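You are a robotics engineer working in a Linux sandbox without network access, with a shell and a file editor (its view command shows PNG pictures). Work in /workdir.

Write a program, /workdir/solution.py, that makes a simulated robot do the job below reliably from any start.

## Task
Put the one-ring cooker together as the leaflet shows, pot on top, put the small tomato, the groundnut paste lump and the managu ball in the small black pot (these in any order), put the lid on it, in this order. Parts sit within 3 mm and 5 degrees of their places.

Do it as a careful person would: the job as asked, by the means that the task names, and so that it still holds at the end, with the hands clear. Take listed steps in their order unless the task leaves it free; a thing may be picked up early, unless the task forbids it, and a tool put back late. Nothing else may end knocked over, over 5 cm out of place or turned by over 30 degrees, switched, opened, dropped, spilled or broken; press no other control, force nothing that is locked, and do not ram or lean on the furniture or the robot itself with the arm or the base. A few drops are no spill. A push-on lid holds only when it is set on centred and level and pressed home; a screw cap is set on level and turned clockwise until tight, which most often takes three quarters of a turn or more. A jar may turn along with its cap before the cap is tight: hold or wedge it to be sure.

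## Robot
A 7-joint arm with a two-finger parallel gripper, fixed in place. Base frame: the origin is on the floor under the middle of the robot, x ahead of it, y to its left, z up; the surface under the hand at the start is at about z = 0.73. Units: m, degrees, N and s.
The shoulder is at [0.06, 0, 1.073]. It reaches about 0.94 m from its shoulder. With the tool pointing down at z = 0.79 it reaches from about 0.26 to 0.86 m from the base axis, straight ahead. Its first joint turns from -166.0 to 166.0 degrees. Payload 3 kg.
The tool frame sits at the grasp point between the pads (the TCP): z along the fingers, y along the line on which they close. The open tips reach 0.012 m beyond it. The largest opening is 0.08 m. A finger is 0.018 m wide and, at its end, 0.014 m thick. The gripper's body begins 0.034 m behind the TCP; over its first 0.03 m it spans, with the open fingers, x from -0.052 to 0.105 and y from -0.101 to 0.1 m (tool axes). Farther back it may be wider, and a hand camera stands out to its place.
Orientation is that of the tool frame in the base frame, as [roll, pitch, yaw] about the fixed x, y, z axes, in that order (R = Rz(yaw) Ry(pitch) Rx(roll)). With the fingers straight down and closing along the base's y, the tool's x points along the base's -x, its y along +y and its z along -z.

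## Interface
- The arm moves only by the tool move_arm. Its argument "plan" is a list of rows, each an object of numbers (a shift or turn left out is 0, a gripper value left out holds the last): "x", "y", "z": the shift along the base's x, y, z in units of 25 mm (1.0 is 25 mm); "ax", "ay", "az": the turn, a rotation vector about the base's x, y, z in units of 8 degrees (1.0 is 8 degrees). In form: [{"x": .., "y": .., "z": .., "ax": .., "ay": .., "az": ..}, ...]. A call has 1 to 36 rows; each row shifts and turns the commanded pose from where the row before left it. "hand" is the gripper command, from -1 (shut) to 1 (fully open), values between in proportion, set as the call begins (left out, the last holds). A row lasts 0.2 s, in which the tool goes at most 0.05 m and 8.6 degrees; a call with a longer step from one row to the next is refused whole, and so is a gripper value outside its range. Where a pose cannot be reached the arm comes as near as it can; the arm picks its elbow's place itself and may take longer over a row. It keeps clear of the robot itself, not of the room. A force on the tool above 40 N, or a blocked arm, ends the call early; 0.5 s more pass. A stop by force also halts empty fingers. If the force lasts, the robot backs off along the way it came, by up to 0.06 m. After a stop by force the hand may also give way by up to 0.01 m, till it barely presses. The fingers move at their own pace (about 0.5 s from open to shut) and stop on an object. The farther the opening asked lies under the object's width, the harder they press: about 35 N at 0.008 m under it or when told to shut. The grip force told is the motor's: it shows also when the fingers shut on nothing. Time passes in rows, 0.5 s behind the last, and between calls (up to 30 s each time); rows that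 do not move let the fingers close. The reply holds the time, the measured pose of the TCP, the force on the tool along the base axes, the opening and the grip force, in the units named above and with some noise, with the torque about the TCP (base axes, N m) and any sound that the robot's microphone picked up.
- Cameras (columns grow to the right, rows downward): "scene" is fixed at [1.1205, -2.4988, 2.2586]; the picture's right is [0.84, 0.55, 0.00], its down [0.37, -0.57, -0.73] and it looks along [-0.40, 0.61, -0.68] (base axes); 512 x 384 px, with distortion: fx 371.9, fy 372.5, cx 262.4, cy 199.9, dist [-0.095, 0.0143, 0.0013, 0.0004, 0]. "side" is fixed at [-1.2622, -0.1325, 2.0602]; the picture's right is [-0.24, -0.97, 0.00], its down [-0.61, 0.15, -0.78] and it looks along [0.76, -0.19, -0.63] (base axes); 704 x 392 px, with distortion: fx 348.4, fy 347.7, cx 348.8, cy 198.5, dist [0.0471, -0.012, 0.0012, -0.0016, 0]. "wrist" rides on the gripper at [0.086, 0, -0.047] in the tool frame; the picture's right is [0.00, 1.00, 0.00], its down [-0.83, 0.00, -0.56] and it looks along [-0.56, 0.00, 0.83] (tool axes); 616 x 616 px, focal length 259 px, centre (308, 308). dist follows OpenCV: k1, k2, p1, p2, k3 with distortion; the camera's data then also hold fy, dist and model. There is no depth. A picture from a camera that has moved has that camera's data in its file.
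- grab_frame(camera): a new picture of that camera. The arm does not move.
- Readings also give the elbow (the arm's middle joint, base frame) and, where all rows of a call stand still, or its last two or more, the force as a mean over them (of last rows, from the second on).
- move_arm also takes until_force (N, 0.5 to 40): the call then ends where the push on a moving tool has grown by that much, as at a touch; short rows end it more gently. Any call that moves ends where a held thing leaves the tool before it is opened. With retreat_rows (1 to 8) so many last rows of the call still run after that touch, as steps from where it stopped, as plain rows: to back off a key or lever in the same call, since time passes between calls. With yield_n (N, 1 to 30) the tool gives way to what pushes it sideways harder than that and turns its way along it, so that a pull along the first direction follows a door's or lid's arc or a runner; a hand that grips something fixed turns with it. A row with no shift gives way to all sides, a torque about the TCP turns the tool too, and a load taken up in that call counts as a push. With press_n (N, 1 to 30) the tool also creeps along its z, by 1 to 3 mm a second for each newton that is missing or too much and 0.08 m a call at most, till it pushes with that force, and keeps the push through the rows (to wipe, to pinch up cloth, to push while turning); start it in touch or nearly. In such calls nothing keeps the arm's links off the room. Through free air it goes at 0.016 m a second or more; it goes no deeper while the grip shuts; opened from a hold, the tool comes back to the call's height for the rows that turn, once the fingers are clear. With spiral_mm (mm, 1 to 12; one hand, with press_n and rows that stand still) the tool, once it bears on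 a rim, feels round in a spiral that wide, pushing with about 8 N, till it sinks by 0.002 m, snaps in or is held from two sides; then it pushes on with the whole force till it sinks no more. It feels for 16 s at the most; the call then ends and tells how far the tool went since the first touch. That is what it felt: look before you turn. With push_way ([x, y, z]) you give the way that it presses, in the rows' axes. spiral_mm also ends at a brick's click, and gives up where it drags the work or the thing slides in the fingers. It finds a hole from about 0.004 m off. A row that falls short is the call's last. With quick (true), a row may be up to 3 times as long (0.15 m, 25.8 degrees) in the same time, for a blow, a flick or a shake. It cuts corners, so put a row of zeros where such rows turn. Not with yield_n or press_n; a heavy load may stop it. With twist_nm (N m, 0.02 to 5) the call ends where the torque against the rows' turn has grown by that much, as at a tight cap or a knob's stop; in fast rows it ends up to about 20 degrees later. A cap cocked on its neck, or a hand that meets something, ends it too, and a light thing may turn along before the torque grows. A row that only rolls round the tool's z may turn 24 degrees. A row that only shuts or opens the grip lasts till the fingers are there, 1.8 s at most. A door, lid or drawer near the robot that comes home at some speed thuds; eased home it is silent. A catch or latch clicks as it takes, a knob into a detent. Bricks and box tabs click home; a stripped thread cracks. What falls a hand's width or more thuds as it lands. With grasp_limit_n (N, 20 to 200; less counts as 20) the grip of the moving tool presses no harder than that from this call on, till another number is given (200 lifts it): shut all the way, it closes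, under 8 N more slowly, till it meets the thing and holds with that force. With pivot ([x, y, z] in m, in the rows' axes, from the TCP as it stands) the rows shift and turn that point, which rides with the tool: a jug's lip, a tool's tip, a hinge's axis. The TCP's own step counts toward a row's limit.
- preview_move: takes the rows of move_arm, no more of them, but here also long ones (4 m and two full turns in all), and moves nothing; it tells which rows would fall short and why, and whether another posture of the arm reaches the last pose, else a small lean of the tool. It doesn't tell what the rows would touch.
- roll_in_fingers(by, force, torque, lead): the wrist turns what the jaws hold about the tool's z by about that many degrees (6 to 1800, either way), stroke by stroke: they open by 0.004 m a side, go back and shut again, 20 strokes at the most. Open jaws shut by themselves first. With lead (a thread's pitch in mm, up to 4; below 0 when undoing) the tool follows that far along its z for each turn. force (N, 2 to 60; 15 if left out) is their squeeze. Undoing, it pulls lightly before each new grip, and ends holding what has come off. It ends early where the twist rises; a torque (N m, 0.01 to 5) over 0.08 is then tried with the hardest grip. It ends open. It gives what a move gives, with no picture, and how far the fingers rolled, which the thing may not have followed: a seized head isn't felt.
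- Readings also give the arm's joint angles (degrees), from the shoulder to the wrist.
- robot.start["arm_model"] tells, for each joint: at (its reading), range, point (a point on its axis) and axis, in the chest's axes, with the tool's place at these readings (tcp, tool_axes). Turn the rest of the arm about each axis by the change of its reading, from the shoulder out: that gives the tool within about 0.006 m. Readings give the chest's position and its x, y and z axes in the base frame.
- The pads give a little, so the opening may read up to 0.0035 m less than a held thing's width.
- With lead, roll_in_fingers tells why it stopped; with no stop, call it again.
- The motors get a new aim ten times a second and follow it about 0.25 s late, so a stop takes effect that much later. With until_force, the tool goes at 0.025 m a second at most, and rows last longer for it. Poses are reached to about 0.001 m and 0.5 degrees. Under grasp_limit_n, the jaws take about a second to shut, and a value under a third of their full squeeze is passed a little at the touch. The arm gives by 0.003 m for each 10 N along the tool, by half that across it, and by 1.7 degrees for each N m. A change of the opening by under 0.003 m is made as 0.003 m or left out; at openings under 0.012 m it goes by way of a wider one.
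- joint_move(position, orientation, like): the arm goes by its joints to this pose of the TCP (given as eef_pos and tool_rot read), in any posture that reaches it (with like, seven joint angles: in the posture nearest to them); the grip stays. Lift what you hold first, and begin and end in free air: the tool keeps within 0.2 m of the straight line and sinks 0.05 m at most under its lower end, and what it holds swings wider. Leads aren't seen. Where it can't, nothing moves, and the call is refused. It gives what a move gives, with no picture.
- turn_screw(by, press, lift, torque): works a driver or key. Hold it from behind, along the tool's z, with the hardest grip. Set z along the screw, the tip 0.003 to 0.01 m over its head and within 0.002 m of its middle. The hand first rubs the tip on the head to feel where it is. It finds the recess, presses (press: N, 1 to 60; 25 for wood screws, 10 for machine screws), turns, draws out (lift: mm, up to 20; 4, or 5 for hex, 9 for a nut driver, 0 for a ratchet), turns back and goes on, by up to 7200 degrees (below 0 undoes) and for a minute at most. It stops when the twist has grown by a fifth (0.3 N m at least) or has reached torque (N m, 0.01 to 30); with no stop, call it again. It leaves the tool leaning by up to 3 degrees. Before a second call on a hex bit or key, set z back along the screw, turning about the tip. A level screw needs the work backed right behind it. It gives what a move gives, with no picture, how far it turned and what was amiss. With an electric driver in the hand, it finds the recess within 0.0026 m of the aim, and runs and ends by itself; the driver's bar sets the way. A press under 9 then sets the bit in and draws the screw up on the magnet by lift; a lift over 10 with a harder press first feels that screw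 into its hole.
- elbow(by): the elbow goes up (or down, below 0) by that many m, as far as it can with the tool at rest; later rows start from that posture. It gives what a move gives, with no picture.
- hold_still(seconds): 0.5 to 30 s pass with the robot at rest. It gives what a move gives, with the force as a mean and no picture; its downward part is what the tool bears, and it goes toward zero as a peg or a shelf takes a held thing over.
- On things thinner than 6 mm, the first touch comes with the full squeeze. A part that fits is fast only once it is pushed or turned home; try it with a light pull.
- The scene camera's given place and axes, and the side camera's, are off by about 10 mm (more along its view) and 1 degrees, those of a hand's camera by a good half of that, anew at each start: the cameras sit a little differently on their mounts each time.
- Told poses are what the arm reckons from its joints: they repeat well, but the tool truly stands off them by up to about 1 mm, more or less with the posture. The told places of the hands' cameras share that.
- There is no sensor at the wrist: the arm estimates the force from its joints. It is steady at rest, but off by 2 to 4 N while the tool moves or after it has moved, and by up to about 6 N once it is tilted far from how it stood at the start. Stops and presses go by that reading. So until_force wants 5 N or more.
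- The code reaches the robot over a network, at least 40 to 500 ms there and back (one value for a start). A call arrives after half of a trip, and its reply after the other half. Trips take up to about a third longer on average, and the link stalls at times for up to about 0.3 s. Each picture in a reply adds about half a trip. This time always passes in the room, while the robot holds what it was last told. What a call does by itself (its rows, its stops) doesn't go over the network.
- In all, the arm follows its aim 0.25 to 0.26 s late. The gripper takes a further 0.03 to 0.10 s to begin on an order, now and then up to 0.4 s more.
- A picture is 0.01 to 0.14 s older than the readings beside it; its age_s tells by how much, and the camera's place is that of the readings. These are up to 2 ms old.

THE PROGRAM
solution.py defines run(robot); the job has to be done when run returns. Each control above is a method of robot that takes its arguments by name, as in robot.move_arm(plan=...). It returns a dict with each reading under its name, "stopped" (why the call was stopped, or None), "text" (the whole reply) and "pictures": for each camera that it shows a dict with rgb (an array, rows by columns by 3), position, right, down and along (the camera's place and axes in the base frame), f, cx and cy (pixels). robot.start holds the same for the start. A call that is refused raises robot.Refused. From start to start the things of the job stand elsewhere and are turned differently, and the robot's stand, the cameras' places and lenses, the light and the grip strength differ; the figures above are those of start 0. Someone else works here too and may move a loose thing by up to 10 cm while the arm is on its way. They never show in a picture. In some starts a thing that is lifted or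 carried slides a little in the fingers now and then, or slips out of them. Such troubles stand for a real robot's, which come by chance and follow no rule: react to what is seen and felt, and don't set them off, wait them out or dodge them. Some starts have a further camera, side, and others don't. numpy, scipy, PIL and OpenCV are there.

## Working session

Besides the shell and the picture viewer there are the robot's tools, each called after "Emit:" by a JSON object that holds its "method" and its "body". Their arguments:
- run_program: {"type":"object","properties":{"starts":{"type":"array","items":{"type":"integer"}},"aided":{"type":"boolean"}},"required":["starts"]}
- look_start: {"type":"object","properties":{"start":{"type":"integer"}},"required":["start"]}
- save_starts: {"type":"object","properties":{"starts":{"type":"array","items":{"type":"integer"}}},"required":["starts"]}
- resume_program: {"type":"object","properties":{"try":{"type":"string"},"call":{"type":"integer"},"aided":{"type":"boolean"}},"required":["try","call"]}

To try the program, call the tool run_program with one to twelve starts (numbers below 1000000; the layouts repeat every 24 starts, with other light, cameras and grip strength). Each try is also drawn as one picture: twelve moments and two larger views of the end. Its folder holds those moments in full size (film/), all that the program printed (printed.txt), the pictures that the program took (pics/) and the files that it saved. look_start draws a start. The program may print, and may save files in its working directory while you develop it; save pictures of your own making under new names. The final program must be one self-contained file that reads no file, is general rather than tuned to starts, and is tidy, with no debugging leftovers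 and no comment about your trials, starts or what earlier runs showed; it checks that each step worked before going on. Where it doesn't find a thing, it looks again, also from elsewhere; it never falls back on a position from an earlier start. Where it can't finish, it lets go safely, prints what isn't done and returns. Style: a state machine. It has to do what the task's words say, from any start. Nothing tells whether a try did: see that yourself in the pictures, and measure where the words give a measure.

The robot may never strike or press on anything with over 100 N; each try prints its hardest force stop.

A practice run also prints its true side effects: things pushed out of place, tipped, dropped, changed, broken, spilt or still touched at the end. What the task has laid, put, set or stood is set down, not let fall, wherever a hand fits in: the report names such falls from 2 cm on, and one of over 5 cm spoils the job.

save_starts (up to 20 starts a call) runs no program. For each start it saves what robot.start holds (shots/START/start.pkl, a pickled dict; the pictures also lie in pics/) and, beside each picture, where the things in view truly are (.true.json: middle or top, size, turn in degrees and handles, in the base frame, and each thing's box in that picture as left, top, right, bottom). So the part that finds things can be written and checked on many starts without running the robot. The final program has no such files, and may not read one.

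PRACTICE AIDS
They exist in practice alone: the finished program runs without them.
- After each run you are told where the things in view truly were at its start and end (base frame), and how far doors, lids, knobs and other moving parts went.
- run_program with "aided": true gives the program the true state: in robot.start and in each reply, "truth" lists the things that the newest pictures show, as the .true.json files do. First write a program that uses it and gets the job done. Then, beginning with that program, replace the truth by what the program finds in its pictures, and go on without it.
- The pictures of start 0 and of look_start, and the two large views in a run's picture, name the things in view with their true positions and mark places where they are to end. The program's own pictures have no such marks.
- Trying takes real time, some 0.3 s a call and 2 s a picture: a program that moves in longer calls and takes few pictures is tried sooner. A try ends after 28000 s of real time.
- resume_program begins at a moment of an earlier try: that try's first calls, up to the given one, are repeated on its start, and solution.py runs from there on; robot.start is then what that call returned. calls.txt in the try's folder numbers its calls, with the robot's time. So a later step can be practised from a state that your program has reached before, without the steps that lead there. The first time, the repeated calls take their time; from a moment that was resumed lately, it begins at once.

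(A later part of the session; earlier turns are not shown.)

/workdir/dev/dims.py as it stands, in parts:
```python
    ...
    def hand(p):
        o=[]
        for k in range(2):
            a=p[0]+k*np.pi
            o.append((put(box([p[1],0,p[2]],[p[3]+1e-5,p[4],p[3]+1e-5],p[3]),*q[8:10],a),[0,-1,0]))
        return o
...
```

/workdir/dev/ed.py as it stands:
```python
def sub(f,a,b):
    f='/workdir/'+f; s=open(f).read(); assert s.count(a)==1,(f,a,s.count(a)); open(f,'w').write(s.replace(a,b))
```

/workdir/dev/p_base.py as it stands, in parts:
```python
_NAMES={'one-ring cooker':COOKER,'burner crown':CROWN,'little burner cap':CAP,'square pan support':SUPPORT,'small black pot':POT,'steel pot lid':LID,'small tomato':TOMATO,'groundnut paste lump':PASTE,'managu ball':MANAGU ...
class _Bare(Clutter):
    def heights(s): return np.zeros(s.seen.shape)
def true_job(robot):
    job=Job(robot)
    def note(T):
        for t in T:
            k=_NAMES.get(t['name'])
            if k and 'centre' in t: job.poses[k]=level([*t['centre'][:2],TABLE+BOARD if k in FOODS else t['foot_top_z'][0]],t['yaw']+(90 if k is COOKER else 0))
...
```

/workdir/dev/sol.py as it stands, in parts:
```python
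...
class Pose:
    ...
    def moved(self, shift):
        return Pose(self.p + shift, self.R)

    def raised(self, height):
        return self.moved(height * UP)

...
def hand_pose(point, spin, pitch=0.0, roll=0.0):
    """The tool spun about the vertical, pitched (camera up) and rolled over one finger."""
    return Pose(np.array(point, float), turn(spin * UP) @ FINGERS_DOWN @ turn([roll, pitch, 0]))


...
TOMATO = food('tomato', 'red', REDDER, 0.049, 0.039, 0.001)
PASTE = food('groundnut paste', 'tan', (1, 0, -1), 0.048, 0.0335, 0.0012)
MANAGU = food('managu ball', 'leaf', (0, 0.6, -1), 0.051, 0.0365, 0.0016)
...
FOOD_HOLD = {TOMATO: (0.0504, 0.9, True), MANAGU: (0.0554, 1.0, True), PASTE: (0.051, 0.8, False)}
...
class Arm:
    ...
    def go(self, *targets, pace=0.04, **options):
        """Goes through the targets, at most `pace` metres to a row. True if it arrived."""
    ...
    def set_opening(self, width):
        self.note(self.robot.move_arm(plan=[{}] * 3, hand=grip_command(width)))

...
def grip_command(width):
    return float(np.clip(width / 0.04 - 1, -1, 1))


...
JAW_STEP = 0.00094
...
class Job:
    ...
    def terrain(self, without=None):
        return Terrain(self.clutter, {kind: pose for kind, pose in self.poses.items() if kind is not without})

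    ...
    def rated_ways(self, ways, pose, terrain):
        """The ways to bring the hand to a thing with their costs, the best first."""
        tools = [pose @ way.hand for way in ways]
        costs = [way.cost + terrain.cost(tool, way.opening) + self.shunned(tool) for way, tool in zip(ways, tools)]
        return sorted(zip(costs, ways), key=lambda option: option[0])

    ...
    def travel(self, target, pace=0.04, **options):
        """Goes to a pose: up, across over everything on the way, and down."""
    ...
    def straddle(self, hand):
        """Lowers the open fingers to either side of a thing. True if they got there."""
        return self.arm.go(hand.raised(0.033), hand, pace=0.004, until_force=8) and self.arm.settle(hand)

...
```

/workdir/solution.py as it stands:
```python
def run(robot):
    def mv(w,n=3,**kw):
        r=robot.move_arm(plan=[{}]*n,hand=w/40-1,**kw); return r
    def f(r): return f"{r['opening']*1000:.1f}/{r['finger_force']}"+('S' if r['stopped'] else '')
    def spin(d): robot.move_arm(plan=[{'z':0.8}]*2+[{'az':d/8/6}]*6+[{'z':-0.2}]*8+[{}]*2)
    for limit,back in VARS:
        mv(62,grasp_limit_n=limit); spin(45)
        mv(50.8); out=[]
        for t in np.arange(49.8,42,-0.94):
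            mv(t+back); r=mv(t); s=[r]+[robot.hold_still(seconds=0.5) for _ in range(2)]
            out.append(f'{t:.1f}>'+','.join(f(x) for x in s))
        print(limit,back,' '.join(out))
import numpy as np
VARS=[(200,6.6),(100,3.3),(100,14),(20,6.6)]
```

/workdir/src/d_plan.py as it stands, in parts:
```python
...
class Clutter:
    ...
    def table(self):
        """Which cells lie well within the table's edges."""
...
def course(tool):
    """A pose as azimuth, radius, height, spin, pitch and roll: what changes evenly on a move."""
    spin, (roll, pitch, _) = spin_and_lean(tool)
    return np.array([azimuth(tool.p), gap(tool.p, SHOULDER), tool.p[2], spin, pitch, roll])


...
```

Emit:
{"method": "resume_program", "body": {"try": "073_start151", "call": 362}}

```text
start 151: the program ran to its end; ended at 852 s after 156 calls; force stops 1, the hardest at 40 N; side effects: mg paste broken; mg paste is still touched; picture: runs/074_start151/film.png
truly, at the start (base frame, m): burner crown middle [0.826, 0.159, 0.74], turned -28.0 degrees; little burner cap middle [0.815, 0.338, 0.737], turned 144.0 degrees; square pan support middle [0.565, 0.234, 0.753], turned -117.0 degrees; small black pot middle [0.492, -0.28, 0.769], turned -98.0 degrees; small tomato middle [0.577, 0.07, 0.757], turned 20.0 degrees; pot top [0.492, -0.28, 0.734], turned -98.0 degrees; groundnut paste lump middle [0.576, -0.09, 0.755], turned -90.0 degrees; managu ball middle [0.577, -0.009, 0.758], turned -90.0 degrees; steel pot lid middle [0.786, -0.295, 0.75], turned -77.0 degrees; prep board middle [0.577, -0.01, 0.734], turned -90.0 degrees
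truly, at the end (base frame, m): square pan support middle [0.751, -0.02, 0.811], turned -90.0 degrees; small black pot middle [0.751, -0.02, 0.873], turned -90.0 degrees; small tomato middle [0.761, 0.012, 0.856], turned 104.0 degrees; pot top [0.751, -0.02, 0.838], turned -90.0 degrees; groundnut paste lump middle [0.577, -0.091, 0.755], turned -92.0 degrees; managu ball middle [0.711, -0.001, 0.858], turned -112.0 degrees; steel pot lid middle [0.786, -0.295, 0.75], turned -77.0 degrees; prep board middle [0.577, -0.01, 0.734], turned -90.0 degrees; one-ring cooker middle [0.748, -0.02, 0.769], turned -90.0 degrees; leaflet middle [0.986, 0.045, 0.863], turned -90.0 degrees
200 6.6 49.8>49.8/0.0,49.8/0.1,49.8/0.0 48.9>48.8/0.0,48.8/0.1,48.8/0.0 47.9>47.8/0.1,47.8/0.0,47.8/0.1 47.0>47.0/0.3,47.0/0.2,47.0/0.2 46.0>46.2/0.5,46.0/0.2,46.0/0.5 45.1>44.5/1.4S,44.5/1.0,44.5/0.7 44.2>39.0/9.5S,44.2/0.6,44.2/0.6 43.2>41.3/2.4S,38.7/10.0,39.5/12.1 42.3>42.0/1.3S,41.8/1.6,41.8/1.7
100 3.3 49.8>49.8/0.0,49.8/0.1,49.8/0.1 48.9>48.8/0.0,48.8/0.1,48.8/0.0 47.9>47.8/0.1,47.8/0.0,47.8/0.0 47.0>46.7/0.0,46.7/0.0,46.7/0.2 46.0>46.0/0.1,46.0/0.3,46.0/0.1 45.1>45.0/0.1,45.0/0.7,45.0/0.8 44.2>44.2/0.7,44.2/0.5,44.2/0.3 43.2>41.3/3.1S,44.5/0.5,43.0/0.3 42.3>38.0/1.1S,42.5/1.0,42.5/0.7
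100 14 49.8>49.5/0.0,49.5/0.0,49.5/0.1 48.9>48.8/0.3,48.8/0.2,48.8/0.3 47.9>48.0/0.2,48.0/0.3,48.0/0.3 47.0>46.2/1.1S,46.0/0.9,46.0/1.1 46.0>41.8/1.1S,46.2/0.9,46.2/1.0 45.1>44.0/2.2S,44.0/2.1,44.0/1.1 44.2>39.0/9.7S,40.5/1.8,44.5/1.3 43.2>38.0/9.2S,38.2/9.7,53.2/0.0 42.3>42.0/1.9S,42.3/1.7,42.3/1.9
20 6.6 49.8>50.3/0.0,50.3/0.0,50.3/0.1 48.9>49.3/0.0,49.3/0.1,49.3/0.1 47.9>48.3/0.0,48.3/0.0,48.3/0.2 47.0>46.7/0.9,47.0/0.2,47.0/0.3 46.0>46.0/0.8,46.0/0.4,46.0/0.1 45.1>44.5/0.7S,44.5/1.0,44.5/0.8 44.2>43.5/1.9S,43.5/1.2,43.5/1.4 43.2>38.2/9.0S,39.0/11.4,40.5/14.0 42.3>37.2/9.3S,38.5/11.2,42.8/1.5
```

```bash
cd /workdir/dev; cat > p_min.py <<'EOF'
def run(robot):
    job=true_job(robot); arm=job.arm; rng=np.random.default_rng(int(job.poses[MANAGU].p[0]*1e5))
    def sq(n=7): return np.mean([arm.squeeze,*(robot.hold_still(seconds=0.5)['finger_force'] for _ in range(n))])
    def tz(name):
        T=[t for t in robot.grab_frame(camera='wrist')['truth'] if _NAMES.get(t['name']) is name]
        return (T[0]['centre'][2]-arm.tool.p[2])*1000 if T else -99
    for kind,thr in [(PASTE,0.2),(MANAGU,0.25),(PASTE,0.3),(MANAGU,0.4),(PASTE,0.45),(MANAGU,0.6),(PASTE,0.6),(TOMATO,0.3)]:
        job.kind=kind; te=job.terrain(kind); p=job.poses[kind].moved(np.r_[rng.normal(0,0.0006,2),0])
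        ways=[w for c,w in job.rated_ways(job.ways[kind],p,te) if c<2.5 and w.cost<0.3]
        if not ways: continue
        job.way=ways[rng.integers(len(ways))]; hand=p@job.way.hand; log=[]
        job.travel(hand.raised(0.04),hand=grip_command(job.way.opening))
        if not job.straddle(hand): continue
        arm.set_opening(FOOD_HOLD[kind][0]); w=arm.opening
        for i in range(10):
            arm.set_opening(w+4*JAW_STEP); arm.set_opening(w-JAW_STEP); s='S' if arm.stopped else ''; w=max(arm.opening,w-2*JAW_STEP)
            g=sq(3)
            if g>0.13: g=(g+sq(3))/2; log.append(f'{arm.opening*1000:.1f}{s}:{g:.2f}')
            if g>thr: break
        z0=tz(kind); arm.go(hand.raised(0.02),pace=0.005); g1=sq(); z1=tz(kind); z2=g2=0
        if z1>z0-10:
            arm.go(hand.raised(0.06),pace=0.025); c=course(arm.tool); up=arm.tool
            arm.go(hand_pose(up.p+[0,0.0,0.15],c[3]+50,c[4],c[5]),pace=0.025); arm.go(hand.raised(0.04),pace=0.025); robot.hold_still(seconds=6); arm.note(robot.hold_still(seconds=0.5)); g2=sq(); z2=tz(kind)
            arm.go(hand.raised(0.012),hand.raised(max(0.0005,(z0-z2)/1000 if z2>z0-12 else 0)),pace=0.003,until_force=7)
        arm.set_opening(job.way.opening); arm.go(hand.raised(0.06)); job.update()
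        print(kind.name[:3],' '.join(log),f'| up {g1:.2f} dz{z1-z0:.0f} | after {g2:.2f} dz{z2-z0:.0f}' if z2 else f'| NOT LIFTED {g1:.2f}')
EOF
python3 build.py final; cat p_base.py p_min.py >> ../solution.py; cat build.py
```

```text
import sys,glob
src=''.join(open(f).read() for f in sorted(glob.glob('/workdir/src/?_*.py')))
open('/workdir/dev/sol.py','w').write(src)
open('/workdir/solution.py','w').write(src+('' if 'final' in sys.argv else open('/workdir/dev/harness.py').read()))
```

Emit:
{"method": "run_program", "body": {"starts": [144,145,146,148,149,157,158,165], "aided": true}}

```text
start 144: the program crashed; ended at 5 s after 2 calls; force stops 0; side effects: none; picture: runs/075_start144/film.png
truly, at the start (base frame, m): burner crown middle [0.475, 0.778, 0.74], turned -135.0 degrees; little burner cap middle [0.527, 0.655, 0.737], turned 170.0 degrees; square pan support middle [0.329, 0.622, 0.753], turned -47.0 degrees; small black pot middle [0.599, 0.197, 0.769], turned -44.0 degrees; small tomato middle [0.39, 0.244, 0.757], turned -159.0 degrees; groundnut paste lump middle [0.389, 0.404, 0.755], turned 91.0 degrees; managu ball middle [0.39, 0.323, 0.758], turned 91.0 degrees; steel pot lid middle [0.768, 0.343, 0.75], turned 123.0 degrees; upper burr middle [0.177, 0.693, 0.74], turned -45.0 degrees; crank grip middle [0.258, 0.739, 0.758], turned -45.0 degrees; lower burr middle [0.113, 0.757, 0.737], turned -45.0 degrees; prep board middle [0.389, 0.324, 0.734], turned 91.0 degrees; spacer collar middle [0.212, 0.785, 0.745], turned -45.0 degrees; feed worm middle [0.168, 0.829, 0.747], turned -45.0 degrees; spindle cap middle [0.317, 0.786, 0.74], turned -45.0 degrees
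truly, at the end (base frame, m): burner crown middle [0.475, 0.778, 0.74], turned -135.0 degrees; little burner cap middle [0.527, 0.655, 0.737], turned 170.0 degrees; square pan support middle [0.329, 0.622, 0.753], turned -47.0 degrees; small black pot middle [0.599, 0.197, 0.769], turned -44.0 degrees; small tomato middle [0.39, 0.244, 0.757], turned -159.0 degrees; pot top [0.599, 0.197, 0.734], turned -44.0 degrees; groundnut paste lump middle [0.389, 0.404, 0.755], turned 91.0 degrees; managu ball middle [0.39, 0.323, 0.758], turned 91.0 degrees; steel pot lid middle [0.768, 0.343, 0.75], turned 123.0 degrees; prep board middle [0.389, 0.324, 0.734], turned 91.0 degrees
Traceback (most recent call last):
  File "solution.py", line 1682, in run
    job.kind=kind; te=job.terrain(kind); p=job.poses[kind].moved(np.r_[rng.normal(0,0.0006,2),0])
                      ~~~~~~~~~~~^^^^^^
  File "solution.py", line 1506, in terrain
    return Terrain(self.clutter, {kind: pose for kind, pose in self.poses.items() if kind is not without})
  File "solution.py", line 799, in __init__
    self.bare = np.uint8(height == 0) & clutter.table()[cells]
                                        ~~~~~~~~~~~~~^^
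  File "solution.py", line 668, in table
    largest = patches == 1 + stats[1:, cv2.CC_STAT_AREA].argmax()
                             ~~~~~~~~~~~~~~~~~~~~~~~~~~~~~~~~~~^^
ValueError: attempt to get argmax of an empty sequence

start 145: the program crashed; ended at 5 s after 2 calls; force stops 0; side effects: none; picture: runs/075_start145/film.png
truly, at the start (base frame, m): burner crown middle [0.719, -0.408, 0.74], turned 33.0 degrees; little burner cap middle [0.66, -0.331, 0.737], turned -33.0 degrees; square pan support middle [0.555, -0.189, 0.753], turned 32.0 degrees; small black pot middle [0.164, -0.496, 0.769], turned -82.0 degrees; small tomato middle [0.354, -0.218, 0.757], turned 54.0 degrees; pot top [0.164, -0.496, 0.734], turned -82.0 degrees; groundnut paste lump middle [0.443, -0.35, 0.755], turned -56.0 degrees; managu ball middle [0.398, -0.283, 0.758], turned -56.0 degrees; steel pot lid middle [0.417, -0.687, 0.75], turned -124.0 degrees; prep board middle [0.399, -0.284, 0.734], turned -56.0 degrees; upper burr middle [0.728, -0.07, 0.74], turned -135.0 degrees; crank grip middle [0.774, -0.152, 0.758], turned -135.0 degrees; one-ring cooker middle [0.55, -0.507, 0.769], turned -135.0 degrees
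truly, at the end (base frame, m): burner crown middle [0.719, -0.408, 0.74], turned 33.0 degrees; little burner cap middle [0.66, -0.331, 0.737], turned -33.0 degrees; square pan support middle [0.555, -0.189, 0.753], turned 32.0 degrees; small black pot middle [0.164, -0.496, 0.769], turned -82.0 degrees; small tomato middle [0.354, -0.218, 0.757], turned 54.0 degrees; pot top [0.164, -0.496, 0.734], turned -82.0 degrees; groundnut paste lump middle [0.443, -0.35, 0.755], turned -56.0 degrees; managu ball middle [0.398, -0.283, 0.758], turned -56.0 degrees; steel pot lid middle [0.417, -0.687, 0.75], turned -124.0 degrees; prep board middle [0.399, -0.284, 0.734], turned -56.0 degrees; one-ring cooker middle [0.55, -0.507, 0.769], turned -135.0 degrees
Traceback (most recent call last):
  File "solution.py", line 1682, in run
    job.kind=kind; te=job.terrain(kind); p=job.poses[kind].moved(np.r_[rng.normal(0,0.0006,2),0])
                      ~~~~~~~~~~~^^^^^^
  File "solution.py", line 1506, in terrain
    return Terrain(self.clutter, {kind: pose for kind, pose in self.poses.items() if kind is not without})
  File "solution.py", line 799, in __init__
    self.bare = np.uint8(height == 0) & clutter.table()[cells]
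                                        ~~~~~~~~~~~~~^^
  File "solution.py", line 668, in table
    largest = patches == 1 + stats[1:, cv2.CC_STAT_AREA].argmax()
                             ~~~~~~~~~~~~~~~~~~~~~~~~~~~~~~~~~~^^
ValueError: attempt to get argmax of an empty sequence

start 146: the program crashed; ended at 3 s after 2 calls; force stops 0; side effects: none; picture: runs/075_start146/film.png
truly, at the start (base frame, m): burner crown middle [0.784, 0.22, 0.74], turned 37.0 degrees; little burner cap middle [0.877, 0.307, 0.737], turned -13.0 degrees; square pan support middle [0.61, 0.265, 0.753], turned 0.0 degrees; small black pot middle [0.589, -0.257, 0.769], turned -176.0 degrees; small tomato middle [0.556, 0.122, 0.757], turned 25.0 degrees; groundnut paste lump middle [0.571, -0.037, 0.755], turned -85.0 degrees; managu ball middle [0.563, 0.043, 0.758], turned -85.0 degrees; steel pot lid middle [0.805, -0.252, 0.75], turned -90.0 degrees; prep board middle [0.563, 0.042, 0.734], turned -85.0 degrees; upper burr middle [0.565, 0.415, 0.74], turned -90.0 degrees; crank grip middle [0.655, 0.39, 0.758], turned -90.0 degrees
truly, at the end (base frame, m): burner crown middle [0.784, 0.22, 0.74], turned 37.0 degrees; little burner cap middle [0.877, 0.307, 0.737], turned -13.0 degrees; square pan support middle [0.61, 0.265, 0.753], turned 0.0 degrees; small black pot middle [0.589, -0.257, 0.769], turned -176.0 degrees; small tomato middle [0.556, 0.122, 0.757], turned 25.0 degrees; pot top [0.589, -0.257, 0.734], turned -176.0 degrees; groundnut paste lump middle [0.571, -0.037, 0.755], turned -85.0 degrees; managu ball middle [0.563, 0.043, 0.758], turned -85.0 degrees; steel pot lid middle [0.805, -0.252, 0.75], turned -90.0 degrees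; prep board middle [0.563, 0.042, 0.734], turned -85.0 degrees; one-ring cooker middle [0.748, -0.02, 0.769], turned -90.0 degrees
Traceback (most recent call last):
  File "solution.py", line 1682, in run
    job.kind=kind; te=job.terrain(kind); p=job.poses[kind].moved(np.r_[rng.normal(0,0.0006,2),0])
                      ~~~~~~~~~~~^^^^^^
  File "solution.py", line 1506, in terrain
    return Terrain(self.clutter, {kind: pose for kind, pose in self.poses.items() if kind is not without})
  File "solution.py", line 799, in __init__
    self.bare = np.uint8(height == 0) & clutter.table()[cells]
                                        ~~~~~~~~~~~~~^^
  File "solution.py", line 668, in table
    largest = patches == 1 + stats[1:, cv2.CC_STAT_AREA].argmax()
                             ~~~~~~~~~~~~~~~~~~~~~~~~~~~~~~~~~~^^
ValueError: attempt to get argmax of an empty sequence

start 148: the program crashed; ended at 4 s after 2 calls; force stops 0; side effects: none; picture: runs/075_start148/film.png
truly, at the start (base frame, m): burner crown middle [0.743, 0.192, 0.74], turned -141.0 degrees; little burner cap middle [0.85, 0.332, 0.737], turned 179.0 degrees; square pan support middle [0.547, 0.286, 0.753], turned -106.0 degrees; small black pot middle [0.536, -0.216, 0.769], turned -89.0 degrees; small tomato middle [0.41, 0.076, 0.757], turned 110.0 degrees; pot top [0.536, -0.216, 0.734], turned -89.0 degrees; groundnut paste lump middle [0.57, 0.074, 0.755], turned 0.0 degrees; managu ball middle [0.489, 0.075, 0.758], turned 0.0 degrees; steel pot lid middle [0.777, -0.199, 0.75], turned -93.0 degrees; prep board middle [0.49, 0.075, 0.734], turned 0.0 degrees; one-ring cooker middle [0.748, 0.03, 0.769], turned -90.0 degrees
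truly, at the end (base frame, m): burner crown middle [0.743, 0.192, 0.74], turned -141.0 degrees; little burner cap middle [0.85, 0.332, 0.737], turned 179.0 degrees; square pan support middle [0.547, 0.286, 0.753], turned -106.0 degrees; small black pot middle [0.536, -0.216, 0.769], turned -89.0 degrees; small tomato middle [0.41, 0.076, 0.757], turned 110.0 degrees; pot top [0.536, -0.216, 0.734], turned -89.0 degrees; groundnut paste lump middle [0.57, 0.074, 0.755], turned 0.0 degrees; managu ball middle [0.489, 0.075, 0.758], turned 0.0 degrees; steel pot lid middle [0.777, -0.199, 0.75], turned -93.0 degrees; prep board middle [0.49, 0.075, 0.734], turned 0.0 degrees; one-ring cooker middle [0.748, 0.03, 0.769], turned -90.0 degrees
Traceback (most recent call last):
  File "solution.py", line 1682, in run
    job.kind=kind; te=job.terrain(kind); p=job.poses[kind].moved(np.r_[rng.normal(0,0.0006,2),0])
                      ~~~~~~~~~~~^^^^^^
  File "solution.py", line 1506, in terrain
    return Terrain(self.clutter, {kind: pose for kind, pose in self.poses.items() if kind is not without})
  File "solution.py", line 799, in __init__
    self.bare = np.uint8(height == 0) & clutter.table()[cells]
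                                        ~~~~~~~~~~~~~^^
  File "solution.py", line 668, in table
    largest = patches == 1 + stats[1:, cv2.CC_STAT_AREA].argmax()
                             ~~~~~~~~~~~~~~~~~~~~~~~~~~~~~~~~~~^^
ValueError: attempt to get argmax of an empty sequence

start 149: the program crashed; ended at 4 s after 2 calls; force stops 0; side effects: none; picture: runs/075_start149/film.png
truly, at the start (base frame, m): burner crown middle [0.681, 0.159, 0.74], turned -111.0 degrees; little burner cap middle [0.866, 0.328, 0.737], turned 13.0 degrees; square pan support middle [0.537, 0.166, 0.753], turned 0.0 degrees; small black pot middle [0.633, -0.277, 0.769], turned 69.0 degrees; small tomato middle [0.413, -0.047, 0.757], turned 99.0 degrees; groundnut paste lump middle [0.57, -0.079, 0.755], turned -11.0 degrees; managu ball middle [0.491, -0.063, 0.758], turned -11.0 degrees; steel pot lid middle [0.848, -0.296, 0.75], turned -88.0 degrees; prep board middle [0.492, -0.063, 0.734], turned -11.0 degrees; one-ring cooker middle [0.798, -0.02, 0.769], turned -90.0 degrees
truly, at the end (base frame, m): burner crown middle [0.681, 0.159, 0.74], turned -111.0 degrees; little burner cap middle [0.866, 0.328, 0.737], turned 13.0 degrees; square pan support middle [0.537, 0.166, 0.753], turned 0.0 degrees; small black pot middle [0.633, -0.277, 0.769], turned 69.0 degrees; small tomato middle [0.413, -0.047, 0.757], turned 99.0 degrees; pot top [0.633, -0.277, 0.734], turned 69.0 degrees; groundnut paste lump middle [0.57, -0.079, 0.755], turned -11.0 degrees; managu ball middle [0.491, -0.063, 0.758], turned -11.0 degrees; steel pot lid middle [0.848, -0.296, 0.75], turned -88.0 degrees; prep board middle [0.492, -0.063, 0.734], turned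 -11.0 degrees
Traceback (most recent call last):
  File "solution.py", line 1682, in run
    job.kind=kind; te=job.terrain(kind); p=job.poses[kind].moved(np.r_[rng.normal(0,0.0006,2),0])
                      ~~~~~~~~~~~^^^^^^
  File "solution.py", line 1506, in terrain
    return Terrain(self.clutter, {kind: pose for kind, pose in self.poses.items() if kind is not without})
  File "solution.py", line 799, in __init__
    self.bare = np.uint8(height == 0) & clutter.table()[cells]
                                        ~~~~~~~~~~~~~^^
  File "solution.py", line 668, in table
    largest = patches == 1 + stats[1:, cv2.CC_STAT_AREA].argmax()
                             ~~~~~~~~~~~~~~~~~~~~~~~~~~~~~~~~~~^^
ValueError: attempt to get argmax of an empty sequence

start 157: the program crashed; ended at 4 s after 2 calls; force stops 0; side effects: none; picture: runs/075_start157/film.png
truly, at the start (base frame, m): burner crown middle [0.839, 0.365, 0.74], turned -79.0 degrees; little burner cap middle [0.801, 0.459, 0.737], turned -50.0 degrees; square pan support middle [0.583, 0.425, 0.753], turned -112.0 degrees; small black pot middle [0.505, -0.059, 0.769], turned -13.0 degrees; small tomato middle [0.427, 0.111, 0.757], turned 155.0 degrees; pot top [0.505, -0.059, 0.734], turned -13.0 degrees; groundnut paste lump middle [0.539, 0.224, 0.755], turned 45.0 degrees; managu ball middle [0.483, 0.167, 0.758], turned 45.0 degrees; steel pot lid middle [0.769, -0.092, 0.75], turned 114.0 degrees
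truly, at the end (base frame, m): burner crown middle [0.839, 0.365, 0.74], turned -79.0 degrees; little burner cap middle [0.801, 0.459, 0.737], turned -50.0 degrees; square pan support middle [0.583, 0.425, 0.753], turned -112.0 degrees; small black pot middle [0.505, -0.059, 0.769], turned -13.0 degrees; small tomato middle [0.427, 0.111, 0.757], turned 155.0 degrees; pot top [0.505, -0.059, 0.734], turned -13.0 degrees; groundnut paste lump middle [0.539, 0.224, 0.755], turned 45.0 degrees; managu ball middle [0.483, 0.167, 0.758], turned 45.0 degrees; steel pot lid middle [0.769, -0.092, 0.75], turned 114.0 degrees; prep board middle [0.483, 0.168, 0.734], turned 45.0 degrees; one-ring cooker middle [0.748, 0.18, 0.769], turned -90.0 degrees
Traceback (most recent call last):
  File "solution.py", line 1682, in run
    job.kind=kind; te=job.terrain(kind); p=job.poses[kind].moved(np.r_[rng.normal(0,0.0006,2),0])
                      ~~~~~~~~~~~^^^^^^
  File "solution.py", line 1506, in terrain
    return Terrain(self.clutter, {kind: pose for kind, pose in self.poses.items() if kind is not without})
  File "solution.py", line 799, in __init__
    self.bare = np.uint8(height == 0) & clutter.table()[cells]
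                                        ~~~~~~~~~~~~~^^
  File "solution.py", line 668, in table
    largest = patches == 1 + stats[1:, cv2.CC_STAT_AREA].argmax()
                             ~~~~~~~~~~~~~~~~~~~~~~~~~~~~~~~~~~^^
ValueError: attempt to get argmax of an empty sequence

start 158: the program crashed; ended at 5 s after 2 calls; force stops 0; side effects: none; picture: runs/075_start158/film.png
truly, at the start (base frame, m): burner crown middle [0.825, 0.064, 0.74], turned 116.0 degrees; little burner cap middle [0.909, 0.198, 0.737], turned 72.0 degrees; square pan support middle [0.634, 0.109, 0.753], turned 81.0 degrees; small black pot middle [0.494, -0.364, 0.769], turned 65.0 degrees; small tomato middle [0.4, -0.055, 0.757], turned 111.0 degrees; pot top [0.494, -0.364, 0.734], turned 65.0 degrees; groundnut paste lump middle [0.56, -0.053, 0.755], turned 1.0 degrees; managu ball middle [0.479, -0.054, 0.758], turned 1.0 degrees; steel pot lid middle [0.796, -0.401, 0.75], turned -88.0 degrees; upper burr middle [0.565, 0.315, 0.74], turned -90.0 degrees; crank grip middle [0.655, 0.29, 0.758], turned -90.0 degrees; lower burr middle [0.565, 0.405, 0.737], turned -90.0 degrees; spacer collar middle [0.655, 0.355, 0.745], turned -90.0 degrees; feed worm middle [0.655, 0.418, 0.747], turned -90.0 degrees; spindle cap middle [0.73, 0.282, 0.74], turned -90.0 degrees; mill thumb nut middle [0.73, 0.347, 0.739], turned -90.0 degrees
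truly, at the end (base frame, m): burner crown middle [0.825, 0.064, 0.74], turned 116.0 degrees; little burner cap middle [0.909, 0.198, 0.737], turned 72.0 degrees; square pan support middle [0.634, 0.109, 0.753], turned 81.0 degrees; small black pot middle [0.494, -0.364, 0.769], turned 65.0 degrees; small tomato middle [0.4, -0.055, 0.757], turned 111.0 degrees; pot top [0.494, -0.364, 0.734], turned 65.0 degrees; groundnut paste lump middle [0.56, -0.053, 0.755], turned 1.0 degrees; managu ball middle [0.479, -0.054, 0.758], turned 1.0 degrees; steel pot lid middle [0.796, -0.401, 0.75], turned -88.0 degrees; prep board middle [0.48, -0.054, 0.734], turned 1.0 degrees; one-ring cooker middle [0.748, -0.12, 0.769], turned -90.0 degrees
Traceback (most recent call last):
  File "solution.py", line 1682, in run
    job.kind=kind; te=job.terrain(kind); p=job.poses[kind].moved(np.r_[rng.normal(0,0.0006,2),0])
                      ~~~~~~~~~~~^^^^^^
  File "solution.py", line 1506, in terrain
    return Terrain(self.clutter, {kind: pose for kind, pose in self.poses.items() if kind is not without})
  File "solution.py", line 799, in __init__
    self.bare = np.uint8(height == 0) & clutter.table()[cells]
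                                        ~~~~~~~~~~~~~^^
  File "solution.py", line 668, in table
    largest = patches == 1 + stats[1:, cv2.CC_STAT_AREA].argmax()
                             ~~~~~~~~~~~~~~~~~~~~~~~~~~~~~~~~~~^^
ValueError: attempt to get argmax of an empty sequence

start 165: the program crashed; ended at 3 s after 2 calls; force stops 0; side effects: none; picture: runs/075_start165/film.png
truly, at the start (base frame, m): burner crown middle [0.747, 0.103, 0.74], turned -81.0 degrees; little burner cap middle [0.882, 0.238, 0.737], turned -147.0 degrees; square pan support middle [0.593, 0.102, 0.753], turned -172.0 degrees; small black pot middle [0.54, -0.41, 0.769], turned 27.0 degrees; small tomato middle [0.559, -0.106, 0.757], turned -49.0 degrees; groundnut paste lump middle [0.409, -0.162, 0.755], turned -159.0 degrees; managu ball middle [0.485, -0.134, 0.758], turned -159.0 degrees; steel pot lid middle [0.785, -0.39, 0.75], turned -88.0 degrees; prep board middle [0.484, -0.134, 0.734], turned -159.0 degrees; one-ring cooker middle [0.748, -0.12, 0.769], turned -90.0 degrees
truly, at the end (base frame, m): burner crown middle [0.747, 0.103, 0.74], turned -81.0 degrees; little burner cap middle [0.882, 0.238, 0.737], turned -147.0 degrees; square pan support middle [0.593, 0.102, 0.753], turned -172.0 degrees; small black pot middle [0.54, -0.41, 0.769], turned 27.0 degrees; small tomato middle [0.559, -0.106, 0.757], turned -49.0 degrees; pot top [0.54, -0.41, 0.734], turned 27.0 degrees; groundnut paste lump middle [0.409, -0.162, 0.755], turned -159.0 degrees; managu ball middle [0.485, -0.134, 0.758], turned -159.0 degrees; steel pot lid middle [0.785, -0.39, 0.75], turned -88.0 degrees; prep board middle [0.484, -0.134, 0.734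], turned -159.0 degrees; one-ring cooker middle [0.748, -0.12, 0.769], turned -90.0 degrees
Traceback (most recent call last):
  File "solution.py", line 1682, in run
    job.kind=kind; te=job.terrain(kind); p=job.poses[kind].moved(np.r_[rng.normal(0,0.0006,2),0])
                      ~~~~~~~~~~~^^^^^^
  File "solution.py", line 1506, in terrain
    return Terrain(self.clutter, {kind: pose for kind, pose in self.poses.items() if kind is not without})
  File "solution.py", line 799, in __init__
    self.bare = np.uint8(height == 0) & clutter.table()[cells]
                                        ~~~~~~~~~~~~~^^
  File "solution.py", line 668, in table
    largest = patches == 1 + stats[1:, cv2.CC_STAT_AREA].argmax()
                             ~~~~~~~~~~~~~~~~~~~~~~~~~~~~~~~~~~^^
ValueError: attempt to get argmax of an empty sequence
```

```bash
cd /workdir/dev; python3 - <<'EOF'
from ed import sub
sub('dev/p_base.py',"    def heights(s): return np.zeros(s.seen.shape)\n","    def heights(s): return np.zeros(s.seen.shape)\n    def table(s): return np.ones(s.seen.shape,np.uint8)\n")
EOF
python3 build.py final; cat p_base.py p_min.py >> ../solution.py
```

```text
(no output)
```

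Emit:
{"method": "run_program", "body": {"starts": [165], "aided": true}}

```text
start 165: the program ran to its end; ended at 523 s after 405 calls; force stops 0; side effects: none; picture: runs/076_start165/film.png
truly, at the start (base frame, m): burner crown middle [0.747, 0.103, 0.74], turned -81.0 degrees; little burner cap middle [0.882, 0.238, 0.737], turned -147.0 degrees; square pan support middle [0.593, 0.102, 0.753], turned -172.0 degrees; small black pot middle [0.54, -0.41, 0.769], turned 27.0 degrees; small tomato middle [0.559, -0.106, 0.757], turned -49.0 degrees; groundnut paste lump middle [0.409, -0.162, 0.755], turned -159.0 degrees; managu ball middle [0.485, -0.134, 0.758], turned -159.0 degrees; steel pot lid middle [0.785, -0.39, 0.75], turned -88.0 degrees; prep board middle [0.484, -0.134, 0.734], turned -159.0 degrees; one-ring cooker middle [0.748, -0.12, 0.769], turned -90.0 degrees
truly, at the end (base frame, m): burner crown middle [0.747, 0.103, 0.74], turned -81.0 degrees; little burner cap middle [0.882, 0.238, 0.737], turned -147.0 degrees; square pan support middle [0.593, 0.102, 0.753], turned -172.0 degrees; small black pot middle [0.54, -0.41, 0.769], turned 27.0 degrees; small tomato middle [0.558, -0.104, 0.756], turned -49.0 degrees; groundnut paste lump middle [0.41, -0.16, 0.755], turned -160.0 degrees; managu ball middle [0.501, -0.147, 0.758], turned -143.0 degrees; steel pot lid middle [0.785, -0.39, 0.75], turned -88.0 degrees; prep board middle [0.484, -0.134, 0.734], turned -159.0 degrees; one-ring cooker middle [0.748, -0.12, 0.769], turned -90.0 degrees; crank grip middle [0.655, 0.29, 0.758], turned -90.0 degrees; upper burr middle [0.565, 0.315, 0.74], turned -90.0 degrees; leaflet middle [0.993, -0.114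, 0.863], turned -92.0 degrees; spindle cap middle [0.73, 0.282, 0.74], turned -90.0 degrees
gro 49.1:0.30 | NOT LIFTED 0.04
man 50.3:0.86 | up 0.88 dz1 | after 0.85 dz-0
gro 47.4:0.34 | NOT LIFTED 0.06
man 52.5:0.28 52.0:1.05 | up 1.15 dz-0 | after 1.10 dz-0
gro 48.3:0.31 47.4:0.53 | NOT LIFTED 0.08
man 51.3:0.40 50.7:1.01 | up 1.15 dz0 | after 0.08 dz-40
gro 49.5:0.52 48.6:0.39 47.9:0.80 | up 0.81 dz-0 | after 0.68 dz-1
tom 47.3:0.84 | up 0.71 dz0 | after 0.66 dz1
```

```bash
cd /workdir/dev; python3 t_ladder.py managu 67 73; python3 t_ladder.py tomato 67 73
```

```text
067:132 52.8:1.23 ^0.78 52.2:2.42 ^1.80 CAR
067:134 52.8:0.53 52.2:1.85 ^0.05 50.2:0.57 50.2:2.77!3 ^2.05 CAR
067:135 52.5:1.18 ^0.75 52.2:2.12 ^1.82 CAR
067:137 50.3:0.72 ^0.47 49.5:0.42 48.8:0.72 ^0.30 T10@48.0 REC
067:137 50.0:0.70 49.5:1.25 ^1.15 CAR
067:138 52.7:0.53 49.6:4.17!5 ^3.97!4 CAR
067:139 49.4:0.50 48.6:1.30 ^1.02 CAR
067:140 51.2:0.72 ^0.97 T8@50.4 REC
067:140 48.8:1.28 ^1.38 CAR
067:142 52.5:0.62 51.5:0.40 50.8:1.30 ^0.08 50.3:2.75!3 ^2.25 CAR
067:143 52.7:0.90 ^0.80 52.3:1.77 ^1.68 CAR
073:144 52.6:0.75 ^0.72 52.1:1.27 ^0.12 T2@51.9 50.5:2.62 ^2.35 CAR
073:145 53.2:0.35 52.6:1.23 ^1.23 CAR
073:146 48.5:4.50!5 ^4.58!5 CAR
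073:147 51.7:0.50 T6@51.0 REC
073:147 49.0:0.65 T5@48.4 REC
073:147 52.6:0.70 51.7:0.88 ^0.10 50.3:0.90 ^0.10 T6@49.6 49.6:3.33!4 ^3.17!4 CAR
073:148 50.8:0.45 50.2:1.88 ^1.57 CAR
073:149 53.0:0.35 52.2:1.48 ^1.35 CAR
073:150 50.9:0.42 T7@49.4 REC
073:150 48.6:0.38 47.5:0.20 45.6:5.85!6 ^5.92!6 CAR
073:151 52.5:0.53 T10@51.7 REC
073:151 54.0:0.43 53.2:0.75 ^0.62 52.5:0.42 T5@51.5 REC
073:151 51.7:0.42 T8@49.8 REC
073:151 53.2:0.72 ^0.12 52.5:0.80 ^0.65 T9@51.2 REC
073:151 53.7:0.55 53.0:1.48 ^1.67 CAR
073:157 52.4:0.50 51.8:1.10 ^0.08 51.0:2.38 ^1.52 CAR
073:158 52.8:0.40 50.9:4.58!5 ^4.70!5 CAR
073:160 52.5:0.70 52.2:1.48 ^0.30 50.8:1.93 ^2.30 CAR
073:165 50.7:1.07 ^0.20 50.3:1.70 ^1.62 CAR
073:165 51.0:0.90 ^0.75 50.5:1.43 ^1.25 CAR
067:132 48.3:0.40 47.3:1.07 ^1.20 CAR
067:134 47.0:0.45 46.4:1.50 ^1.55 CAR
067:135 47.9:0.33 47.3:1.10 ^1.27 CAR
067:137 47.5:0.45 47.0:1.00 ^0.75 46.5:1.32 ^1.52 CAR
067:138 47.7:0.25 45.6:4.75!5 ^4.25!5 CAR
067:139 47.9:0.97 ^0.88 47.1:1.68 ^1.68 CAR
067:140 47.8:0.17 47.2:1.30 ^1.68 CAR
067:142 47.3:0.30 46.7:1.50 ^1.38 CAR
067:143 47.5:0.70 ^0.70 46.8:1.62 ^1.77 CAR
073:144 46.7:1.12 ^0.78 46.2:1.75 ^1.60 CAR
073:145 47.6:0.55 47.0:0.88 ^0.62 46.4:1.65 ^1.52 CAR
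073:146 47.7:0.18 47.0:1.38 ^1.23 CAR
073:147 47.1:0.68 ^0.08 46.4:1.38 ^1.10 CAR
073:148 47.2:0.28 45.4:4.38!5 ^4.32!5 CAR
073:149 47.5:1.05 ^1.57 CAR
073:150 47.5:0.38 46.7:1.32 ^1.20 CAR
073:151 48.5:0.78 ^0.78 47.8:0.72 ^1.15 CAR
073:157 48.1:0.70 ^0.08 47.3:1.55 ^1.23 CAR
073:158 46.7:0.10 45.8:1.43 ^1.55 CAR
073:160 47.9:0.82 ^0.60 47.3:0.88 ^0.95 CAR
073:165 47.4:0.38 47.1:1.23 ^0.85 46.6:1.23 ^1.62 CAR
```

```bash
cd /workdir/dev; for r in 57 67 73; do for d in ../runs/0${r}_start*; do awk -v d=${d##*/} '/^== approach (managu|tomato|groundnut).*GRASP/{on=1;k=$3} /^== grasp/{on=0} on&&/force on the tool/{match(prev,/F\[[^]]*\]/); a=substr(prev,RSTART,RLENGTH); match($0,/F\[[^]]*\]/); b=substr($0,RSTART,RLENGTH); match($0,/row [0-9]*/); c=substr($0,RSTART,RLENGTH); match($0,/ g[0-9.]*/); g=substr($0,RSTART,RLENGTH); print d,substr(k,1,3),$3,c,g,a,b} /^  #.*F\[/{prev=$0}' $d/log.txt; done; done | cut -c1-100 | head -70
```

```text
057_start120 tom n14 row 6  g0.3 F[0.8, 2.8, -0.9] F[0.0, 1.7, -1.1]
057_start120 tom n14 row 13  g1.5 F[1.4, 2.0, -0.6] F[0.7, 1.0, -1.2]
057_start121 man n6 row 5  g1.3 F[1.7, 0.9, -0.3] F[0.7, -0.3, -1.0]
057_start121 man n15 row 12  g0.2 F[1.2, 0.5, -1.5] F[0.6, 0.3, -0.2]
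057_start121 tom n14 row 8  g0.2 F[1.9, 0.2, -1.1] F[1.2, 0.2, -0.2]
057_start121 tom n14 row 5  g0.5 F[1.1, -0.2, 0.0] F[-0.3, 0.1, 1.3]
057_start122 man n14 row 10  g0.0 F[1.8, 0.1, 2.5] F[0.4, -1.5, 0.9]
057_start122 man n14 row 8  g0.0 F[1.4, -1.6, 1.2] F[0.5, 1.1, 1.5]
057_start122 tom n15 row 5  g0.5 F[3.0, 1.4, 0.2] F[1.6, 0.4, 2.0]
057_start122 tom n15 row 12  g0.0 F[4.3, 1.3, 2.8] F[1.7, 0.0, 3.4]
057_start122 tom n15 row 8  g0.1 F[1.4, 2.0, 0.3] F[1.2, -0.7, 1.4]
057_start123 man n14 row 12  g0.1 F[0.1, -0.2, -0.2] F[-0.1, -1.5, 1.1]
057_start123 man n15 row 12  g2.6 F[-0.1, -1.9, 0.9] F[-0.2, 0.1, 0.5]
057_start123 man n15 row 9  g0.0 F[-0.4, -0.7, 0.4] F[0.3, -1.2, 1.2]
057_start123 man n15 row 14  g1.9 F[0.7, -1.2, 0.0] F[0.5, -1.3, 1.5]
057_start123 man n7 row 6  g0.1 F[0.4, -0.7, 0.6] F[0.6, -1.0, 0.7]
057_start123 gro n14 row 12  g0.4 F[0.2, -1.2, -0.1] F[0.6, -1.0, -0.9]
057_start123 gro n15 row 11  g18.0 F[0.0, -0.4, -0.2] F[0.0, -0.3, -0.5]
057_start123 gro n14 row 10  g0.1 F[0.1, 0.4, -0.5] F[0.5, -0.8, 0.2]
057_start123 gro n15 row 13  g0.0 F[-0.6, -0.7, -0.7] F[0.1, -2.6, 0.0]
057_start124 man n15 row 11  g0.0 F[1.5, -2.2, 1.1] F[0.7, -1.1, 2.5]
057_start124 gro n14 row 12  g0.1 F[-0.8, -2.0, -1.0] F[-0.4, -2.8, 0.6]
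057_start125 tom n14 row 7  g0.4 F[2.1, 1.8, -0.2] F[1.5, -0.1, 0.6]
057_start126 man n15 row 15  g0.0 F[-0.5, -1.8, 1.9] F[-2.0, -1.2, 2.2]
057_start126 man n14 row 11  g0.1 F[-0.3, -0.2, -0.4] F[-1.1, -0.4, 3.0]
057_start127 man n14 row 12  g1.4 F[-0.5, 0.4, -0.6] F[-1.2, 0.2, -1.2]
057_start128 man n15 row 15  g0.0 F[-0.2, -0.6, -0.1] F[0.0, -1.9, 1.0]
057_start129 gro n6 row 4  g0.1 F[-0.4, 0.1, 0.6] F[-0.6, 0.4, 1.1]
057_start129 gro n15 row 12  g0.8 F[-0.2, -0.1, 1.0] F[-0.6, 0.1, 3.9]
057_start129 gro n14 row 9  g1.9 F[-1.0, 0.2, 0.4] F[-1.4, 0.7, 4.5]
057_start129 gro n14 row 10  g0.4 F[-0.2, 1.1, 1.6] F[-1.3, 0.4, 1.8]
057_start129 gro n14 row 12  g1.2 F[-0.6, 0.5, 0.8] F[-0.5, 0.3, 3.2]
057_start129 gro n15 row 11  g1.5 F[-0.5, 0.7, 0.8] F[-1.1, -0.6, 3.0]
057_start129 gro n14 row 12  g0.8 F[-0.6, 0.9, 0.4] F[-0.3, 2.1, 2.5]
057_start129 gro n15 row 14  g12.8 F[-0.6, 0.6, -0.1] F[-0.9, 0.3, 2.6]
057_start129 gro n14 row 11  g1.3 F[0.3, 1.4, 2.0] F[-0.4, 0.1, 2.7]
057_start131 man n14 row 12  g0.5 F[-0.5, -1.5, -1.5] F[-0.6, 1.5, 0.2]
067_start134 man n17 row 14  g0.0 F[0.8, 0.5, -0.6] F[-0.2, -0.3, 0.6]
067_start137 man n17 row 9  g0.3 F[1.7, 0.6, -0.4] F[1.0, 0.4, -0.2]
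067_start138 man n17 row 15  g0.1 F[-1.1, 2.6, 0.5] F[-1.1, 1.1, 3.0]
067_start140 man n17 row 10  g2.0 F[-0.8, 1.1, -0.7] F[-1.8, 1.2, 0.8]
067_start142 man n17 row 17  g0.6 F[-1.4, -0.5, -0.8] F[-0.1, -3.2, 0.0]
067_start142 gro n6 row 4  g0.0 F[-1.4, -1.5, -0.7] F[-0.3, 0.0, 0.3]
073_start144 man n6 row 6  g0.9 F[0.1, 0.0, -0.3] F[0.1, 0.5, 1.7]
073_start144 man n18 row 16  g0.1 F[-2.8, 0.5, 0.5] F[-0.6, -1.2, 0.5]
073_start147 man n18 row 12  g1.4 F[-1.6, -1.1, -2.3] F[-2.6, 0.1, -1.7]
073_start147 man n17 row 13  g1.6 F[-0.1, 0.5, -2.5] F[0.4, 0.0, 0.9]
073_start147 man n18 row 16  g1.1 F[0.6, 2.6, -2.0] F[-0.2, 2.5, 0.1]
073_start147 man n18 row 14  g0.1 F[-1.0, 2.3, -1.2] F[-0.8, 1.4, 0.0]
073_start147 man n6 row 4  g1.1 F[-1.0, 1.0, -1.4] F[-0.6, 0.2, -0.2]
073_start150 man n17 row 12  g0.1 F[-0.6, -1.1, -1.4] F[-0.5, -0.7, 0.1]
073_start151 man n17 row 6  g0.4 F[1.8, -0.5, 1.2] F[2.5, 1.6, 4.5]
073_start151 man n18 row 15  g0.0 F[0.6, 0.2, 0.2] F[1.2, -1.1, 2.9]
073_start151 man n17 row 13  g0.1 F[0.5, -0.7, 2.5] F[1.0, -2.0, 3.8]
073_start151 man n17 row 9  g4.0 F[1.1, 0.9, 1.7] F[1.5, 0.6, 1.7]
073_start151 man n17 row 8  g0.8 F[1.4, 0.3, 1.0] F[2.1, 0.2, 3.7]
```

```bash
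cd /workdir; printf 'def run(robot):\n    robot.move_arm(plan=[{}]*3,hand=0.6)\n' > solution.py
```

```text
(no output)
```

Emit:
{"method": "resume_program", "body": {"try": "073_start151", "call": 398}}

```text
start 151: the program ran to its end; ended at 696 s after 1 calls; force stops 0; side effects: none; picture: runs/077_start151/film.png
truly, at the start (base frame, m): burner crown middle [0.826, 0.159, 0.74], turned -28.0 degrees; little burner cap middle [0.815, 0.338, 0.737], turned 144.0 degrees; square pan support middle [0.565, 0.234, 0.753], turned -117.0 degrees; small black pot middle [0.492, -0.28, 0.769], turned -98.0 degrees; small tomato middle [0.577, 0.07, 0.757], turned 20.0 degrees; pot top [0.492, -0.28, 0.734], turned -98.0 degrees; groundnut paste lump middle [0.576, -0.09, 0.755], turned -90.0 degrees; managu ball middle [0.577, -0.009, 0.758], turned -90.0 degrees; steel pot lid middle [0.786, -0.295, 0.75], turned -77.0 degrees; prep board middle [0.577, -0.01, 0.734], turned -90.0 degrees
truly, at the end (base frame, m): square pan support middle [0.751, -0.02, 0.811], turned -90.0 degrees; small black pot middle [0.751, -0.02, 0.873], turned -90.0 degrees; groundnut paste lump middle [0.576, -0.09, 0.755], turned -90.0 degrees; steel pot lid middle [0.786, -0.295, 0.75], turned -77.0 degrees; prep board middle [0.577, -0.01, 0.734], turned -90.0 degrees; one-ring cooker middle [0.748, -0.02, 0.769], turned -90.0 degrees; leaflet middle [0.986, 0.045, 0.863], turned -90.0 degrees
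```

Emit:
{"method": "resume_program", "body": {"try": "073_start151", "call": 400}}

```text
start 151: the program ran to its end; ended at 698 s after 1 calls; force stops 0; side effects: none; picture: runs/078_start151/film.png
truly, at the start (base frame, m): burner crown middle [0.826, 0.159, 0.74], turned -28.0 degrees; little burner cap middle [0.815, 0.338, 0.737], turned 144.0 degrees; square pan support middle [0.565, 0.234, 0.753], turned -117.0 degrees; small black pot middle [0.492, -0.28, 0.769], turned -98.0 degrees; small tomato middle [0.577, 0.07, 0.757], turned 20.0 degrees; pot top [0.492, -0.28, 0.734], turned -98.0 degrees; groundnut paste lump middle [0.576, -0.09, 0.755], turned -90.0 degrees; managu ball middle [0.577, -0.009, 0.758], turned -90.0 degrees; steel pot lid middle [0.786, -0.295, 0.75], turned -77.0 degrees; prep board middle [0.577, -0.01, 0.734], turned -90.0 degrees
truly, at the end (base frame, m): square pan support middle [0.751, -0.02, 0.811], turned -90.0 degrees; small black pot middle [0.751, -0.02, 0.873], turned -90.0 degrees; groundnut paste lump middle [0.576, -0.09, 0.755], turned -91.0 degrees; steel pot lid middle [0.786, -0.295, 0.75], turned -77.0 degrees; prep board middle [0.577, -0.01, 0.734], turned -90.0 degrees; one-ring cooker middle [0.748, -0.02, 0.769], turned -90.0 degrees; leaflet middle [0.986, 0.045, 0.863], turned -90.0 degrees
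```

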